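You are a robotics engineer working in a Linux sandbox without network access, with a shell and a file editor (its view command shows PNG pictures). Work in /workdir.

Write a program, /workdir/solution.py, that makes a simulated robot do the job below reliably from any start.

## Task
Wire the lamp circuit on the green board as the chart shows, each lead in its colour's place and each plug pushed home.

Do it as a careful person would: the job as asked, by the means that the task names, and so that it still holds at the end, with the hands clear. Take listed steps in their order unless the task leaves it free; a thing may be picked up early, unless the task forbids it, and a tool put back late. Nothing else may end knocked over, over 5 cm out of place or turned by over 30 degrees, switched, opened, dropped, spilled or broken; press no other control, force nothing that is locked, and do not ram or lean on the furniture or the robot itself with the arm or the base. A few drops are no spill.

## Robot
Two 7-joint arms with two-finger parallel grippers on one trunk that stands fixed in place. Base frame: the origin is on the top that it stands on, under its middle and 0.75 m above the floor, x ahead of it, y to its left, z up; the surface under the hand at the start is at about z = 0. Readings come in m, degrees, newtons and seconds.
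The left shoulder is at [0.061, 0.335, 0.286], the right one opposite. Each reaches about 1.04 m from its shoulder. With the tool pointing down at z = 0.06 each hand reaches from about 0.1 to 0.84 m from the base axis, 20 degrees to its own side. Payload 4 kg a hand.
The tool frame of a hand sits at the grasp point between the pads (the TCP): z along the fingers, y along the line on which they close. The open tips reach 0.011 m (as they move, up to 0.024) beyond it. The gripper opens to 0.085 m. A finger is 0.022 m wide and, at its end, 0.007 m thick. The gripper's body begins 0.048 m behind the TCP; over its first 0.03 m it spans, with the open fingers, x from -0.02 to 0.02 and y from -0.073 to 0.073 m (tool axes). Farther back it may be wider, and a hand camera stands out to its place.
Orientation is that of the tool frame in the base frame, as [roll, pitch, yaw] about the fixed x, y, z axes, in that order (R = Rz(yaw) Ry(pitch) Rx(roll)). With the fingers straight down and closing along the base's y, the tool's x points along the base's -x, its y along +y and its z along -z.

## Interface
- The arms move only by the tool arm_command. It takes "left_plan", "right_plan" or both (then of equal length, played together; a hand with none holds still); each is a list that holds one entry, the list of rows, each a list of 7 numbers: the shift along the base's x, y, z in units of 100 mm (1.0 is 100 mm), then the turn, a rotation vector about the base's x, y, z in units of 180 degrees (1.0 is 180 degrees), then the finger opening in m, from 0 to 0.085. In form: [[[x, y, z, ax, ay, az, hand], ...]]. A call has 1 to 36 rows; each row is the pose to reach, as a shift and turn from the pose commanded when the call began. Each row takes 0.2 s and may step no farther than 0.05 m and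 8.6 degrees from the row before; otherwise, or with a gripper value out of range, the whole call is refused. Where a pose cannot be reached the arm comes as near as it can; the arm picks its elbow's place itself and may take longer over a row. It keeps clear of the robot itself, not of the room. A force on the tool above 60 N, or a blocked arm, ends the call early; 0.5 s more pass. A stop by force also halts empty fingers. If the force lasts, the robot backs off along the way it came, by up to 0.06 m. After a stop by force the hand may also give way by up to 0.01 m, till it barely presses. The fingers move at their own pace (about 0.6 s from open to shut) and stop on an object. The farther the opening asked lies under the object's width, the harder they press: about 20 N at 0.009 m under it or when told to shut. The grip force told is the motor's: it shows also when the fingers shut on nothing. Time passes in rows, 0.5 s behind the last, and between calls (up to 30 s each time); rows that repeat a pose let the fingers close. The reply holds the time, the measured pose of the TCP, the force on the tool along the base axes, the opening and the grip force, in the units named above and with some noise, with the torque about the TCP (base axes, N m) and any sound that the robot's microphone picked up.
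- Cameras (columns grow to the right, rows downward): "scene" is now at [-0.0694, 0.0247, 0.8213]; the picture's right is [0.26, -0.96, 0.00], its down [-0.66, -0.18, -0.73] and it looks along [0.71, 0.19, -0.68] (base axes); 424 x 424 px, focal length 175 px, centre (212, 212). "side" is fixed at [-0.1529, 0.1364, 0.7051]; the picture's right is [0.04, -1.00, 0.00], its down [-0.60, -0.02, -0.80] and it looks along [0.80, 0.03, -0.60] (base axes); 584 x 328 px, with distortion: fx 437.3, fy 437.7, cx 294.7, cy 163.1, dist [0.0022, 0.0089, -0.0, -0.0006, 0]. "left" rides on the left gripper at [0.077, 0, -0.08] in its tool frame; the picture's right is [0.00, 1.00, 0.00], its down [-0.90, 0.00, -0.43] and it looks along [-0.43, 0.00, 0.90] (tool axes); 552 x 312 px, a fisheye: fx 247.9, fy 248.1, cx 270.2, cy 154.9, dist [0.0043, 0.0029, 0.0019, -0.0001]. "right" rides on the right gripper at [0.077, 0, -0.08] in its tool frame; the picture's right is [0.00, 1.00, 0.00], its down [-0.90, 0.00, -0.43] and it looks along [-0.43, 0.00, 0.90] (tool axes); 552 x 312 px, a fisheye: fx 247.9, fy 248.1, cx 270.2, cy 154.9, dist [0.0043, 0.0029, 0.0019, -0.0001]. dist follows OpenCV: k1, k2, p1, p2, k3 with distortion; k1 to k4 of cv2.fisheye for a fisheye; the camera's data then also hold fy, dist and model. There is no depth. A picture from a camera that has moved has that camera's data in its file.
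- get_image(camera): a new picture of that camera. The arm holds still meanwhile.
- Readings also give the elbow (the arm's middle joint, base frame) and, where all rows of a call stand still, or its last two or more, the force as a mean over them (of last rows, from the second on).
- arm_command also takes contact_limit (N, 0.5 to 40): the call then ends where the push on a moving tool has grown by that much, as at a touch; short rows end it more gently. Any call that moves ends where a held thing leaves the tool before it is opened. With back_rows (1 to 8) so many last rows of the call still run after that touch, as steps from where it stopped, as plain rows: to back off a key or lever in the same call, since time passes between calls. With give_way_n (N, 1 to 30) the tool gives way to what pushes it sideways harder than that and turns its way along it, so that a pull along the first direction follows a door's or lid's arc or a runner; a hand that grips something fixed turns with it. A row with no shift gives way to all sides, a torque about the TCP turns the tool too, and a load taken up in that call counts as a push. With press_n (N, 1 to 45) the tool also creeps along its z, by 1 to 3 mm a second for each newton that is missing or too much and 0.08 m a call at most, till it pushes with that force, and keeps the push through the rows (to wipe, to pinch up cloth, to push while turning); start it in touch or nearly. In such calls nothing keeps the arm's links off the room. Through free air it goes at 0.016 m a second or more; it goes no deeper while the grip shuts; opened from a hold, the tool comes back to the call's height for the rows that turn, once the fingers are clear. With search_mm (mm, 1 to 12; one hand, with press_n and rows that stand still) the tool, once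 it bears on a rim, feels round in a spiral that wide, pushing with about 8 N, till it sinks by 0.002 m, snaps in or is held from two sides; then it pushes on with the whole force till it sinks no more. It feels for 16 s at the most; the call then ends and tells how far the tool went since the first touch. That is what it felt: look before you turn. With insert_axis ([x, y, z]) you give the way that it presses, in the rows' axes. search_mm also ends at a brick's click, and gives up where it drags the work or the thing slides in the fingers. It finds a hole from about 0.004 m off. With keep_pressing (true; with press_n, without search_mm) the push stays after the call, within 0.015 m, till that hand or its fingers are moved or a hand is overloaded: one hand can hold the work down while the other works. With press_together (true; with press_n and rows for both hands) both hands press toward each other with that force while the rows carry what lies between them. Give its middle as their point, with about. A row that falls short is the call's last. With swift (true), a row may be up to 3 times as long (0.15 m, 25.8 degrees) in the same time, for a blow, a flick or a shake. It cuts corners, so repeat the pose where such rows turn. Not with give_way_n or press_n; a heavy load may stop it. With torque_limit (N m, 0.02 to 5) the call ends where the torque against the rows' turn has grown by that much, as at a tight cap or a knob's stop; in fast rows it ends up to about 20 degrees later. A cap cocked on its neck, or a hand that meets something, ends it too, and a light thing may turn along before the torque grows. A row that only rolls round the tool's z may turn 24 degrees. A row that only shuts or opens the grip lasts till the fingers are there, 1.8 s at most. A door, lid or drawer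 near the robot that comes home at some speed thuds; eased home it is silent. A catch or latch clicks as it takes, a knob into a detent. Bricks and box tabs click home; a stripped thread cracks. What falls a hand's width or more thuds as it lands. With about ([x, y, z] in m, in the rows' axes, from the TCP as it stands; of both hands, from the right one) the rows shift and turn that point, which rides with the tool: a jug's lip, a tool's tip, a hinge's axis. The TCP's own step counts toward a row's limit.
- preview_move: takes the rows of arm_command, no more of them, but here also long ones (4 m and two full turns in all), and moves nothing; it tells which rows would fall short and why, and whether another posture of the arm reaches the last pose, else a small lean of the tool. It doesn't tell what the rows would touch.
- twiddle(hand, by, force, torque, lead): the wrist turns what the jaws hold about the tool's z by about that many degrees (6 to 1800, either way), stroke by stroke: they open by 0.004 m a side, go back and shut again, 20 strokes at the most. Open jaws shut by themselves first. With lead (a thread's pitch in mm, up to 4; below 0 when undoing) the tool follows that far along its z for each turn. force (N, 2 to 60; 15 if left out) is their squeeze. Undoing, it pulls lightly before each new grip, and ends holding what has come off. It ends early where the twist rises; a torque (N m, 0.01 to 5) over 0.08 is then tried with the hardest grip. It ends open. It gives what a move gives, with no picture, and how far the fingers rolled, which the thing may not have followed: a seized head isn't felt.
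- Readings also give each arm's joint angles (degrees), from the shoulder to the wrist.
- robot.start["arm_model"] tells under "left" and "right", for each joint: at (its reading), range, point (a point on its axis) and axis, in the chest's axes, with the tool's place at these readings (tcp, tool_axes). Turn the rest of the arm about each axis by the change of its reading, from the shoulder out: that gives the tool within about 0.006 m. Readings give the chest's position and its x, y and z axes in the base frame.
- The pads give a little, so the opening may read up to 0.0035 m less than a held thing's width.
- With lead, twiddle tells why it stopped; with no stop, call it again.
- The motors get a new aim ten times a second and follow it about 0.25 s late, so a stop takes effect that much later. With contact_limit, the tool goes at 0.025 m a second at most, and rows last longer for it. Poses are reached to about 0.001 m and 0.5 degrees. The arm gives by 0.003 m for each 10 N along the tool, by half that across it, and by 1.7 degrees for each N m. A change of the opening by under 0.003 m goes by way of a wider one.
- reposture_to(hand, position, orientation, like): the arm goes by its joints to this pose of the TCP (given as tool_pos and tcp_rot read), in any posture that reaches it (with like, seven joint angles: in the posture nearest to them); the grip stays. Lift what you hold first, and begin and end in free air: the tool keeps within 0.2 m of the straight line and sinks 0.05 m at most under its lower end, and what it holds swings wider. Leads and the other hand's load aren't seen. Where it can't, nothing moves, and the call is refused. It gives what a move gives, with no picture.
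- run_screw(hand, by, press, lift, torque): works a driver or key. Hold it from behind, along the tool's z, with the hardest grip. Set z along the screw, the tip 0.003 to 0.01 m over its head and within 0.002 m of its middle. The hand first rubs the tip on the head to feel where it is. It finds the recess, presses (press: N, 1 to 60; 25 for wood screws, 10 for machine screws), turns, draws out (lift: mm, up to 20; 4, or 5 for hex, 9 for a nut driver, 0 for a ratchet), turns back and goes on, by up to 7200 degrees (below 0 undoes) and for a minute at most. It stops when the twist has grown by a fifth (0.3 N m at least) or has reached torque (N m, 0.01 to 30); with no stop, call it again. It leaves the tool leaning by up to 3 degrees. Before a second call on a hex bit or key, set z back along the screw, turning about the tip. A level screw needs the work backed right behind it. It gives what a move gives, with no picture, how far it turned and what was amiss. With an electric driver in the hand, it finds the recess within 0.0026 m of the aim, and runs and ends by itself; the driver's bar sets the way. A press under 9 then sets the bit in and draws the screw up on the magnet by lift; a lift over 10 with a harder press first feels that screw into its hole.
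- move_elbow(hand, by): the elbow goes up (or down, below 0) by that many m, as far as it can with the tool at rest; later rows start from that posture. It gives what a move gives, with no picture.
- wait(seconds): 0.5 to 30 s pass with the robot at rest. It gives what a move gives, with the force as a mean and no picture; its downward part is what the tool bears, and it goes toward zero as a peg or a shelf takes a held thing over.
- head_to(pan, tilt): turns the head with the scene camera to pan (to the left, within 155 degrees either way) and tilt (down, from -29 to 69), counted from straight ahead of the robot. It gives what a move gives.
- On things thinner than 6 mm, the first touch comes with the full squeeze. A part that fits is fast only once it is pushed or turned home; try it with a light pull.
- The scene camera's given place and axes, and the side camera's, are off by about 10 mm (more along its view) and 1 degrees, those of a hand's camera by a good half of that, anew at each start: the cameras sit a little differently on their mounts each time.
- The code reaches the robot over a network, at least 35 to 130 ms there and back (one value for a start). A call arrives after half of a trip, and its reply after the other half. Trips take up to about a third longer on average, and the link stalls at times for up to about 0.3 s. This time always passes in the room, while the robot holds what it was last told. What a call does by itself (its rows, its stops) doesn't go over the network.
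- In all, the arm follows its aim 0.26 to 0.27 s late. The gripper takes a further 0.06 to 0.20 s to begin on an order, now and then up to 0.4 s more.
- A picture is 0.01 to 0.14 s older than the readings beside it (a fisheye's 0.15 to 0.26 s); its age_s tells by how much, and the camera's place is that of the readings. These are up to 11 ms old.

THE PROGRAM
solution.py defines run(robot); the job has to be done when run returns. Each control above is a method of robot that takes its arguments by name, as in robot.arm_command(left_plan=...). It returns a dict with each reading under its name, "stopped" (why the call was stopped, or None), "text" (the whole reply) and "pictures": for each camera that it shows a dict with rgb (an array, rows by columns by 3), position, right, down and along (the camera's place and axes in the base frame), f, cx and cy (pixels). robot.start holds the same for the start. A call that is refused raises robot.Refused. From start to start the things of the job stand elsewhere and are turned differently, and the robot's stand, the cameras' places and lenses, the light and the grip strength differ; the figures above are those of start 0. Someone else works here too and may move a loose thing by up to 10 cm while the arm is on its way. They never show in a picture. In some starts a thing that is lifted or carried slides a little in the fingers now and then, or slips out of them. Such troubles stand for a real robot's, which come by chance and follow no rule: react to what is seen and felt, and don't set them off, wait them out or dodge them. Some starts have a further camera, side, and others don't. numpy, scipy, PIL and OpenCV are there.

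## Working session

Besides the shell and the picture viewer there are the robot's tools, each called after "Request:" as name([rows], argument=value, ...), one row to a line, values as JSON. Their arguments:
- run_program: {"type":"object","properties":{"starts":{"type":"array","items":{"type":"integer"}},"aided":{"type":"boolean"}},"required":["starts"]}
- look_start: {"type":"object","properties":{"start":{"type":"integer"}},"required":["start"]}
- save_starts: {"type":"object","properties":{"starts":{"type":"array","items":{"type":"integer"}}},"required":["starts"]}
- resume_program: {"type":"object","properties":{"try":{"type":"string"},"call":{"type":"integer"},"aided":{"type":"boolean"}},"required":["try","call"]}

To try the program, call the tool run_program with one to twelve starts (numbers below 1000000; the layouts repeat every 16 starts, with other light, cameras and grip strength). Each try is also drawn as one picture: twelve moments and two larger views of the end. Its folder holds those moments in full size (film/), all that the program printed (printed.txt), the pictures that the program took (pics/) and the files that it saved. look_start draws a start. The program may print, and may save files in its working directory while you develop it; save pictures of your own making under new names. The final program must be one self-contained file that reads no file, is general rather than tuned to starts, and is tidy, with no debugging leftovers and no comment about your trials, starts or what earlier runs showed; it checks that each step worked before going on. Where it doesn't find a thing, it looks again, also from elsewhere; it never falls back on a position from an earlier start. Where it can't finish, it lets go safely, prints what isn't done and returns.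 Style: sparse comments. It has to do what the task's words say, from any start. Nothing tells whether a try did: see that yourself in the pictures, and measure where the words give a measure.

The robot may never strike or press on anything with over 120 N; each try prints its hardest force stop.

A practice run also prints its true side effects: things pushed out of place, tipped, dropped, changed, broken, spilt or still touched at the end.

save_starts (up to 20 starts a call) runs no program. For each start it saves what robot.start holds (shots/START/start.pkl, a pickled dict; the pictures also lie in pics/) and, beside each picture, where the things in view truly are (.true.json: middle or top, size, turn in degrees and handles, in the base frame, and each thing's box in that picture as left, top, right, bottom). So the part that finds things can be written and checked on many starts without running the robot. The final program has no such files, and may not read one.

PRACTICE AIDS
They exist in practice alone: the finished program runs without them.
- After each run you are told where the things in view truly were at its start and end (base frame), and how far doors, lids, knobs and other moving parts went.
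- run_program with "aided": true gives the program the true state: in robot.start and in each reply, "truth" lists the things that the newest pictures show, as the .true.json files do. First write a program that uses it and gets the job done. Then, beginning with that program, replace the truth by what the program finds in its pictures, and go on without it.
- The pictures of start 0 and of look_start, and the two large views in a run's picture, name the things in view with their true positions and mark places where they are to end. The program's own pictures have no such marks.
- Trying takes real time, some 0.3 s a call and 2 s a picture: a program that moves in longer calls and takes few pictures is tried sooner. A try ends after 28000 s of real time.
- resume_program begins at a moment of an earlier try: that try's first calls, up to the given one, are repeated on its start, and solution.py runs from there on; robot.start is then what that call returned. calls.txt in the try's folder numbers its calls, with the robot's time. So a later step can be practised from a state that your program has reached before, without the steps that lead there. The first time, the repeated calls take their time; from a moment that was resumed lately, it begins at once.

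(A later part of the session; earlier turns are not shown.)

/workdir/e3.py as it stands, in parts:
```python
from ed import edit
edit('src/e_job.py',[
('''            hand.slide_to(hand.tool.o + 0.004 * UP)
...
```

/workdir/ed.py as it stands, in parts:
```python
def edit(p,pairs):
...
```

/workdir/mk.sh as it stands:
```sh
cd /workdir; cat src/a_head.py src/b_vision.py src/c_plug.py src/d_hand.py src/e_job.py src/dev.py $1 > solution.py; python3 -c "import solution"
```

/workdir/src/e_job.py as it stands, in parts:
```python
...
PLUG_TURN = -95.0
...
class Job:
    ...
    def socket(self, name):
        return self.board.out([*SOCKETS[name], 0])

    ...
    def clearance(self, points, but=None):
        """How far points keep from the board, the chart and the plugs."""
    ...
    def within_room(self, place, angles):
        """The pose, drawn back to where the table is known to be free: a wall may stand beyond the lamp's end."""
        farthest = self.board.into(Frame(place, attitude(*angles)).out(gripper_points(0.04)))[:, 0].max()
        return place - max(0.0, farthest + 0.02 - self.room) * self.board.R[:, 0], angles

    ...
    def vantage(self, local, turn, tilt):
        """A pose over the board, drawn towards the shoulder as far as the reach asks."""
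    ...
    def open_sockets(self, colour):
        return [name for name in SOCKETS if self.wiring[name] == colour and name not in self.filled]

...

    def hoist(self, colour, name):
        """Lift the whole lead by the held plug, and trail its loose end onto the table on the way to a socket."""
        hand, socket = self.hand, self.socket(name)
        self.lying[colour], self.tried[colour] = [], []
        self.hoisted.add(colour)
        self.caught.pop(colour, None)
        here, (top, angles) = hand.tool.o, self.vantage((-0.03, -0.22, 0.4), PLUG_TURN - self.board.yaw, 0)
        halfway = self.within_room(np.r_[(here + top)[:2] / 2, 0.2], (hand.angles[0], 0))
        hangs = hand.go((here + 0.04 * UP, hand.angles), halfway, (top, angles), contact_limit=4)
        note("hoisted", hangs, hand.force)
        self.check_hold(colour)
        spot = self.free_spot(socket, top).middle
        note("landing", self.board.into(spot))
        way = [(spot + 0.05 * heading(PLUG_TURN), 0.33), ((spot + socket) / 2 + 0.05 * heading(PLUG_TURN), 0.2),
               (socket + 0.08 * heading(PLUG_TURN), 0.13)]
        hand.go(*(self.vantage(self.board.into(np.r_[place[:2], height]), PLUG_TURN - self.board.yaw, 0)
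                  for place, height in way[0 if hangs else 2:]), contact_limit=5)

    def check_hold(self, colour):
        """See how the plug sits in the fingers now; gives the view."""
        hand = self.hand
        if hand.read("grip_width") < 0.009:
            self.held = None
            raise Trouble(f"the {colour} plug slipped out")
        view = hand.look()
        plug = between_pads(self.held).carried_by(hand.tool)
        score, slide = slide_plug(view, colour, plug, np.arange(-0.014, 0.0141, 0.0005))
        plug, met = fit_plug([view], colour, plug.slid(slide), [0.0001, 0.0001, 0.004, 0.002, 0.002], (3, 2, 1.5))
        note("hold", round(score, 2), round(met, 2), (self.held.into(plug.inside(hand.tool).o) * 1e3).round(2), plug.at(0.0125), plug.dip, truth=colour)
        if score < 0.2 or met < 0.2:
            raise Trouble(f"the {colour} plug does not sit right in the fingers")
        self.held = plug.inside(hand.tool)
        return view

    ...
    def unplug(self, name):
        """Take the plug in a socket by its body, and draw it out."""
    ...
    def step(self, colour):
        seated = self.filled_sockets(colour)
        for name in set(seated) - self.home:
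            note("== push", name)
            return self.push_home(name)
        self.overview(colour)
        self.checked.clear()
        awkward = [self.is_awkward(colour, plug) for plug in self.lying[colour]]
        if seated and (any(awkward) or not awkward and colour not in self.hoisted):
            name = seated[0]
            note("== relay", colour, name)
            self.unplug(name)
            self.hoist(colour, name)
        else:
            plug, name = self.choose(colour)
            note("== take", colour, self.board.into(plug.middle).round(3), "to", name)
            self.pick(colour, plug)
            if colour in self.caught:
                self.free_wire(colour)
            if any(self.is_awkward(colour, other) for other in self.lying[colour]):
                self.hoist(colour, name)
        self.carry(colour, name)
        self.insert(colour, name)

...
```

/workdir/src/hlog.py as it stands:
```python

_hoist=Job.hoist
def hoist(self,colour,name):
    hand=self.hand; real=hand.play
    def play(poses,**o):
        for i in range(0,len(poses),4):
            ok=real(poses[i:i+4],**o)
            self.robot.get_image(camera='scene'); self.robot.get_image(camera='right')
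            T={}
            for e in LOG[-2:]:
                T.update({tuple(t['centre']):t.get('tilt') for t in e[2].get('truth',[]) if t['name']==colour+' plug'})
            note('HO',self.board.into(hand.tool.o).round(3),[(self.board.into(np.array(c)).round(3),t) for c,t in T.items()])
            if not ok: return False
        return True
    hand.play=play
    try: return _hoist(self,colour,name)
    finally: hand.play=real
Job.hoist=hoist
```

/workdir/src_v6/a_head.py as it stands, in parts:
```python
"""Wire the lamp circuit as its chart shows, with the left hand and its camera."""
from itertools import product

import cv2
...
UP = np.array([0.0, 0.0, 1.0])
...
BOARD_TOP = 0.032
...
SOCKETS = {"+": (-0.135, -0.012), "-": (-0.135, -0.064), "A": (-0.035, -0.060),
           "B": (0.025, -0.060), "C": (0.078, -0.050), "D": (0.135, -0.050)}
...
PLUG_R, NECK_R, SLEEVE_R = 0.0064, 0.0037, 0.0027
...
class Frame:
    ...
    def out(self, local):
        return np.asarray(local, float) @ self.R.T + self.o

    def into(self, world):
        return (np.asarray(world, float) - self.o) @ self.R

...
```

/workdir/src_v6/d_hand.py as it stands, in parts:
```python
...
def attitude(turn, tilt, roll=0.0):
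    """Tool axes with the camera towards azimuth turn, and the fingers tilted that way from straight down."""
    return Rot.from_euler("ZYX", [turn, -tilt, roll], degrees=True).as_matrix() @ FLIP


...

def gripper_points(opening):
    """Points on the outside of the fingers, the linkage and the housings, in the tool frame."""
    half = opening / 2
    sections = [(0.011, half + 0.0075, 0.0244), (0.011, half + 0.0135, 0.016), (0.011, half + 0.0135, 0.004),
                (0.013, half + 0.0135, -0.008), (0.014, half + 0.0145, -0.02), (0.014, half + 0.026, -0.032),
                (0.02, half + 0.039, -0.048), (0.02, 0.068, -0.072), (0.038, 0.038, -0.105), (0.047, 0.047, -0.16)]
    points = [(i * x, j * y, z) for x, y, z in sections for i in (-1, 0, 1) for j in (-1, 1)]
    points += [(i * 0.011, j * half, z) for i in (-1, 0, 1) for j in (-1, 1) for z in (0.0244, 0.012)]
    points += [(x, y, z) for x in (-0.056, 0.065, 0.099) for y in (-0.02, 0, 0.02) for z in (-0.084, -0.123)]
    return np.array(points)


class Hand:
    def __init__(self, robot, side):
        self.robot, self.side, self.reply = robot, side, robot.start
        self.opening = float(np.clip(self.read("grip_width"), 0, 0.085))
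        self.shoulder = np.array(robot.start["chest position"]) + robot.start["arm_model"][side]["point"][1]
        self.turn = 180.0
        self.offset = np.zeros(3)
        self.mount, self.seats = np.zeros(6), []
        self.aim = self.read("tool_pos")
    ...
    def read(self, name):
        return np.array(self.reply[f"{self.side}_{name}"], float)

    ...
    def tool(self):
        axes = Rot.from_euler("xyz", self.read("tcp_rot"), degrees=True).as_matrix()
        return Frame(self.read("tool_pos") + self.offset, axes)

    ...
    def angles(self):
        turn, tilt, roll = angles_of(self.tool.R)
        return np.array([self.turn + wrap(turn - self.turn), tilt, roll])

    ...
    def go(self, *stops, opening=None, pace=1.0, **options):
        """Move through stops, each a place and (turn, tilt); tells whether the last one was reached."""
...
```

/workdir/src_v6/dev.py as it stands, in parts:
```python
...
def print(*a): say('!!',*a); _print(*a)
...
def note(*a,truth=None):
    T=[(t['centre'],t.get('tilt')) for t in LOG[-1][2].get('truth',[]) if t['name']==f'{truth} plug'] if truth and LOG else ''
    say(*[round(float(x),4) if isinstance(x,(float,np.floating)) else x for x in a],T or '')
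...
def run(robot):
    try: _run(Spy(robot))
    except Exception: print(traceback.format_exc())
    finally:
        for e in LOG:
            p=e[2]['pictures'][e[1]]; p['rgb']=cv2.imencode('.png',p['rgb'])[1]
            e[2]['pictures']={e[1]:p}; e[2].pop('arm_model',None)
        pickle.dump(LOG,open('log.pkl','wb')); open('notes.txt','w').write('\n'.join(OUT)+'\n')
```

View /workdir/v.png

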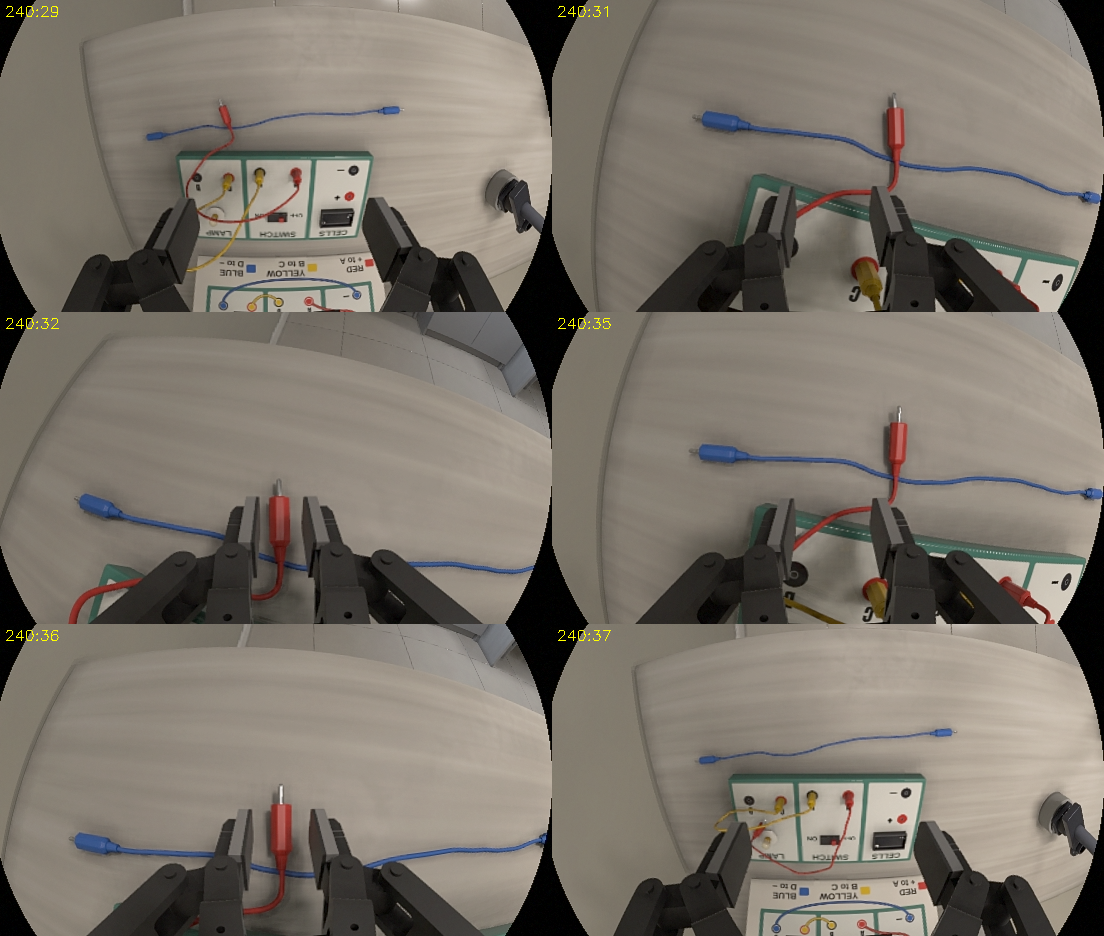

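```bash
cd /workdir && python3 - <<'E'
from ed import edit
edit('src/a_head.py',[("from itertools import product\n","from functools import cache\nfrom itertools import product\n")])
edit('src/d_hand.py',[(("def gripper_points(opening):","class Hand:"),'''@cache
def gripper_points(opening):
    """Points all over the fingers, the linkage and the housings, in the tool frame."""
    half = opening / 2
    xs, ys, zs = np.transpose([
        (0.047, 0.047, -0.33), (0.047, 0.047, -0.16), (0.038, 0.038, -0.105), (0.02, 0.068, -0.072),
        (0.02, half + 0.039, -0.048), (0.014, half + 0.026, -0.032), (0.014, half + 0.0145, -0.02),
        (0.013, half + 0.0135, -0.008), (0.011, half + 0.0135, 0.004), (0.011, half + 0.0135, 0.016),
        (0.011, half + 0.0075, 0.0244)])
    points = [(x, y, z) for x in (-0.056, 0.065, 0.099) for y in (-0.02, 0, 0.02) for z in (-0.084, -0.123)]
    for z in np.union1d(zs, np.arange(-0.13, 0.02, 0.007)):
        x, y = np.interp(z, zs, xs), np.interp(z, zs, ys)
        points += product((-x, 0, x), (-y, -half, half, y) if z > -0.02 else np.linspace(-y, y, 15), [z])
    return np.array(points)


''')])
edit('src/e_job.py',[(("    def hoist(self, colour, name):","    def check_hold(self, colour):"),'''    def hoist(self, colour):
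        """Lift the whole lead by the held plug, and trail it out in front of the board; gives the plug's socket."""
        hand = self.hand
        self.lying[colour], self.tried[colour] = [], []
        self.hoisted.add(colour)
        self.caught.pop(colour, None)

        def over(x, y, z):
            return self.vantage((x, y, z), PLUG_TURN - self.board.yaw, 0)

        def room_in(lane):
            return min(self.clearance(self.board.out([(x, lane, PLUG_R - BOARD_TOP) for x in (-0.25, -0.22)])), 0.05)

        here, top = hand.tool.o, over(-0.03, -0.22, 0.41)
        halfway = self.within_room(np.r_[(here + top[0])[:2] / 2, 0.2], (hand.angles[0], 0))
        hangs = hand.go((here + 0.04 * UP, hand.angles), halfway, top, contact_limit=4)
        note("hoisted", hangs, hand.force)
        self.check_hold(colour)
        lane = max((-0.17, -0.15, -0.19, -0.13), key=room_in)
        note("lane", lane)
        if hangs:
            hand.go(over(-0.32, lane - 0.05, 0.4), over(-0.3, lane - 0.04, 0.3), over(-0.08, lane - 0.02, 0.16),
                    over(0.13, lane, 0.09), contact_limit=4)
        else:
            hand.go(over(0, -0.17, 0.1), contact_limit=4)
        return max(self.open_sockets(colour), key=SOCKETS.get)

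'''),
("""            name = seated[0]
            note("== relay", colour, name)
            self.unplug(name)
            self.hoist(colour, name)
""","""            note("== relay", colour, seated[0])
            self.unplug(seated[0])
            name = self.hoist(colour)
"""),
("                self.hoist(colour, name)\n","                name = self.hoist(colour)\n"),
])
E
sed -i 's/def hoist(self,colour,name)/def hoist(self,colour)/; s/_hoist(self,colour,name)/_hoist(self,colour)/' src/hlog.py
cat > gchk.py <<'E'
# old against new gripper model on all logged grasps
import re,glob,pickle,numpy as np,types,sys
def load(d):
    m=types.ModuleType('m'); exec(''.join(open(f'{d}/{f}.py').read() for f in 'a_head b_vision c_plug d_hand e_job'.split())+'\ndef note(*a,**k):pass',m.__dict__); return m
O,N=load('src_v6'),load('src')
n=0
for f in sorted(glob.glob('runs/03[168]*/notes.txt')+glob.glob('runs/04[1239]*/notes.txt')):
    L=None; pic=0
    for l in open(f):
        m=re.match(r'   #\d+ pic \w+ (\d+)',l)
        if m: pic=int(m[1])
        if l.startswith('grasp'):
            L=L or pickle.load(open(f.replace('notes.txt','log.pkl'),'rb')); sn=L[pic][3]
            c,place,ang,op=eval(l[6:l.rindex(')')+1],{'array':np.array,'np':np}); g=[]
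            for M in (O,N):
                j=M.Job.__new__(M.Job); j.board=M.Frame(*sn['board']); j.chart=M.Frame(*sn['chart']); j.filled=sn['filled']; j.lying={}; j.room=sn['room']
                g.append(j.clearance(M.Frame(place,M.attitude(*ang)).out(M.gripper_points(op))))
            n+=1
            if g[1]<0.005 and g[1]<g[0]-0.0005: print(f.split('/')[1],pic,np.round(g,4),j.board.into(place).round(3),np.round(ang),sorted(sn['filled']))
print(n,len(N.gripper_points(0.03)))
E
python3 gchk.py
```

```text
031_start161 48 [0.0027 0.0018] [-0.176 -0.116 -0.007] [-145.   50.] ['+', 'A', 'B', 'C', 'D']
031_start163 40 [0.0065 0.0032] [ 0.2   -0.124 -0.006] [49. 45.] ['+', 'A', 'B', 'C']
031_start163 48 [0.0063 0.0019] [-0.177 -0.126 -0.006] [-120.   45.] ['+', 'A', 'B', 'C', 'D']
031_start165 47 [0.0065 0.0048] [-0.205 -0.122 -0.006] [-137.   45.] ['+', 'A', 'B', 'C']
031_start170 40 [0.0048 0.0016] [-0.195 -0.125 -0.006] [-129.   45.] ['+', 'A', 'B', 'C']
031_start170 52 [0.0057 0.0043] [ 0.18  -0.123 -0.006] [58. 45.] ['+', '-', 'A', 'B', 'C']
031_start171 59 [0.0065 0.0048] [-0.13  -0.134 -0.006] [-123.   45.] ['A', 'B', 'C', 'D']
031_start174 20 [0.0056 0.0019] [-0.164 -0.121 -0.006] [-138.   45.] ['C']
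036_start179 46 [0.0065 0.003 ] [ 0.2   -0.124 -0.006] [49. 45.] ['+', 'A', 'B', 'C']
036_start179 55 [0.0065 0.0029] [-0.175 -0.127 -0.006] [-122.   45.] ['+', 'A', 'B', 'C', 'D']
036_start182 53 [0.005  0.0041] [-0.151 -0.143 -0.007] [-121.   50.] ['+', 'A', 'B', 'C', 'D']
036_start186 47 [0.0048 0.0016] [-0.195 -0.125 -0.006] [-130.   45.] ['+', 'A', 'B', 'C']
036_start186 56 [0.0048 0.0038] [ 0.182 -0.122 -0.006] [59. 45.] ['+', '-', 'A', 'B', 'C']
036_start187 40 [ 0.0058 -0.0036] [-0.1   -0.145 -0.004] [-107.   50.] ['A', 'B', 'C']
036_start187 44 [ 0.007  -0.0029] [-0.1   -0.145 -0.004] [-110.   50.] ['A', 'B', 'C']
036_start187 48 [ 0.0052 -0.0016] [-0.1   -0.148 -0.004] [-107.   50.] ['A', 'B', 'C']
036_start187 73 [0.0052 0.0042] [-0.118 -0.143 -0.004] [-100.   45.] ['-', 'A', 'B', 'C', 'D']
038_start209 52 [ 0.0024 -0.0017] [-0.177 -0.118 -0.007] [-138.   50.] ['+', 'A', 'B', 'C', 'D']
038_start213 43 [0.0065 0.0046] [-0.205 -0.122 -0.006] [-137.   45.] ['+', 'A', 'B', 'C']
038_start218 49 [0.0049 0.0016] [-0.195 -0.125 -0.006] [-130.   45.] ['+', 'A', 'B', 'C']
038_start222 18 [0.005  0.0016] [-0.164 -0.124 -0.006] [-137.   45.] ['C']
041_start243 44 [0.0065 0.0029] [ 0.199 -0.124 -0.006] [49. 45.] ['+', 'A', 'B', 'C']
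041_start243 53 [0.006  0.0017] [-0.176 -0.125 -0.006] [-121.   45.] ['+', 'A', 'B', 'C', 'D']
041_start249 77 [ 0.0011 -0.0304] [ 0.14  -0.065  0.025] [-62.  53.] ['+', '-', 'A', 'B']
041_start249 83 [ 0.0009 -0.0462] [ 0.14  -0.065  0.025] [-67.  50.] ['+', '-', 'A', 'B']
042_start243 43 [0.0065 0.0026] [ 0.199 -0.124 -0.006] [49. 45.] ['+', 'A', 'B', 'C']
042_start243 52 [0.0062 0.0018] [-0.177 -0.126 -0.006] [-120.   45.] ['+', 'A', 'B', 'C', 'D']
043_start240 72 [-0.0004 -0.0011] [ 0.025 -0.039  0.029] [-140.   50.] ['-', 'A', 'B', 'C', 'D']
043_start240 84 [-0.0006 -0.0014] [ 0.025 -0.038  0.029] [-140.   49.] ['-', 'A', 'B', 'C', 'D']
043_start241 24 [0.004 0.002] [-0.004 -0.107  0.012] [-22.  21.] ['C']
043_start241 69 [ 0.0019 -0.0018] [-0.178 -0.118 -0.007] [-139.   50.] ['+', 'A', 'B', 'C', 'D']
043_start244 24 [ 0.0045 -0.0656] [ 0.094 -0.067  0.031] [-124.   37.] ['B']
043_start244 27 [ 0.0041 -0.0711] [ 0.094 -0.067  0.03 ] [-124.   39.] ['B']
043_start244 67 [0.0065 0.004 ] [ 0.126 -0.128 -0.004] [43. 45.] ['+', '-', 'A', 'B']
043_start244 80 [ 0.005  -0.1093] [ 0.098 -0.065  0.028] [-105.   54.] ['+', '-', 'A', 'B', 'D']
043_start244 83 [ 0.0047 -0.106 ] [ 0.097 -0.065  0.028] [-105.   52.] ['+', '-', 'A', 'B', 'D']
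043_start244 86 [ 0.0046 -0.1064] [ 0.097 -0.066  0.028] [-105.   53.] ['+', '-', 'A', 'B', 'D']
043_start244 89 [ 0.0053 -0.1076] [ 0.098 -0.065  0.029] [-104.   53.] ['+', '-', 'A', 'B', 'D']
043_start244 92 [ 0.0049 -0.107 ] [ 0.098 -0.066  0.028] [-104.   53.] ['+', '-', 'A', 'B', 'D']
043_start245 14 [-0.0003 -0.003 ] [ 0.029 -0.     0.026] [-104.   50.] []
043_start245 50 [0.0065 0.0044] [-0.205 -0.122 -0.006] [-137.   45.] ['+', 'A', 'B', 'C']
043_start246 52 [0.0053 0.0043] [-0.15  -0.144 -0.007] [-120.   50.] ['+', 'A', 'B', 'C', 'D']
043_start246 66 [ 0.0028 -0.0049] [-0.132 -0.044  0.027] [-79.  47.] ['+', 'A', 'B', 'C', 'D']
043_start246 70 [-0.     -0.0052] [-0.135 -0.043  0.024] [-82.  53.] ['+', 'A', 'B', 'C', 'D']
043_start246 74 [ 0.001 -0.004] [-0.135 -0.044  0.026] [-83.  48.] ['+', 'A', 'B', 'C', 'D']
043_start246 78 [ 0.0011 -0.0051] [-0.141 -0.038  0.024] [-81.  55.] ['+', 'A', 'B', 'C', 'D']
043_start246 82 [ 0.0011 -0.0044] [-0.141 -0.039  0.024] [-81.  55.] ['+', 'A', 'B', 'C', 'D']
043_start246 86 [ 0.0007 -0.0046] [-0.142 -0.039  0.024] [-81.  54.] ['+', 'A', 'B', 'C', 'D']
043_start247 81 [ 0.008  -0.0041] [-0.052 -0.064  0.034] [-103.   43.] ['-', 'A', 'B', 'C', 'D']
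043_start247 87 [ 0.0066 -0.0051] [-0.052 -0.066  0.032] [-87.  48.] ['-', 'A', 'B', 'C', 'D']
043_start247 91 [ 0.005  -0.0059] [-0.05  -0.066  0.032] [-80.  43.] ['-', 'A', 'B', 'C', 'D']
043_start247 106 [0.006 0.004] [0.029 0.019 0.03 ] [-30.  51.] ['-', 'A', 'B', 'D']
043_start247 117 [ 0.0053 -0.0136] [0.027 0.02  0.029] [-37.  54.] ['-', 'A', 'B', 'D']
043_start247 128 [ 0.0007 -0.0045] [0.027 0.027 0.029] [-47.  51.] ['-', 'A', 'B', 'D']
049_start240 31 [ 0.0067 -0.0026] [ 0.076 -0.136 -0.004] [-31.  50.] ['A', 'B', 'C']
049_start240 35 [ 0.0056 -0.0049] [ 0.078 -0.141 -0.006] [-39.  46.] ['A', 'B', 'C']
353 1173
```

```bash
cd /workdir && ls && cmp solution.py solution_clean_047.py && echo same && wc -l solution.py src/*.py && ls runs | tail -30
```

```text
aims.py
base.py
bias.py
bundle.py
cam.py
cm.py
cv.py
e1.py
e2.py
e3.py
ed.py
exp1.py
exp2.py
fg.py
final.py
gchk.py
hold.py
holes.py
l2.py
links.py
m_left.png
m_right.png
m_scene.png
mk.sh
mk12.py
mkres.py
mont.py
nb.sh
nn.sh
ov.py
ov2.py
pics
pics.py
pinfit.py
pinwire.py
piv.py
post.py
runs
shots
show.py
solution.py
solution_clean_040.py
solution_clean_047.py
solution_dev_022.py
solution_exp12.py
src
src_v1
src_v2
src_v3
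src_v4
src_v5
src_v6
start0
sum.py
sv.py
t1.py
t2.py
t3.py
t4.py
tb.py
tr.py
tz.py
v.png
v2.png
wd.py
zoom.py
same
  1357 solution.py
    75 src/a_head.py
   223 src/b_vision.py
   154 src/c_plug.py
   185 src/d_hand.py
    42 src/dev.py
   819 src/e_job.py
    49 src/exp1.py
    25 src/exp10.py
     3 src/exp11.py
    14 src/exp12.py
    22 src/exp2.py
    22 src/exp3.py
    36 src/exp4.py
    18 src/exp5.py
    13 src/exp6.py
    20 src/exp7.py
    17 src/exp8.py
    44 src/exp9.py
    21 src/expr.py
    18 src/hlog.py
  3177 total
041_start243
041_start249
042_start191
042_start243
042_start249
043_start240
043_start241
043_start242
043_start244
043_start245
043_start246
043_start247
043_start248
044_start248
045_start248
046_start248
047_start252
047_start253
047_start254
047_start255
047_start256
047_start257
047_start258
047_start259
047_start260
047_start261
047_start262
047_start263
048_start240
049_start240
```

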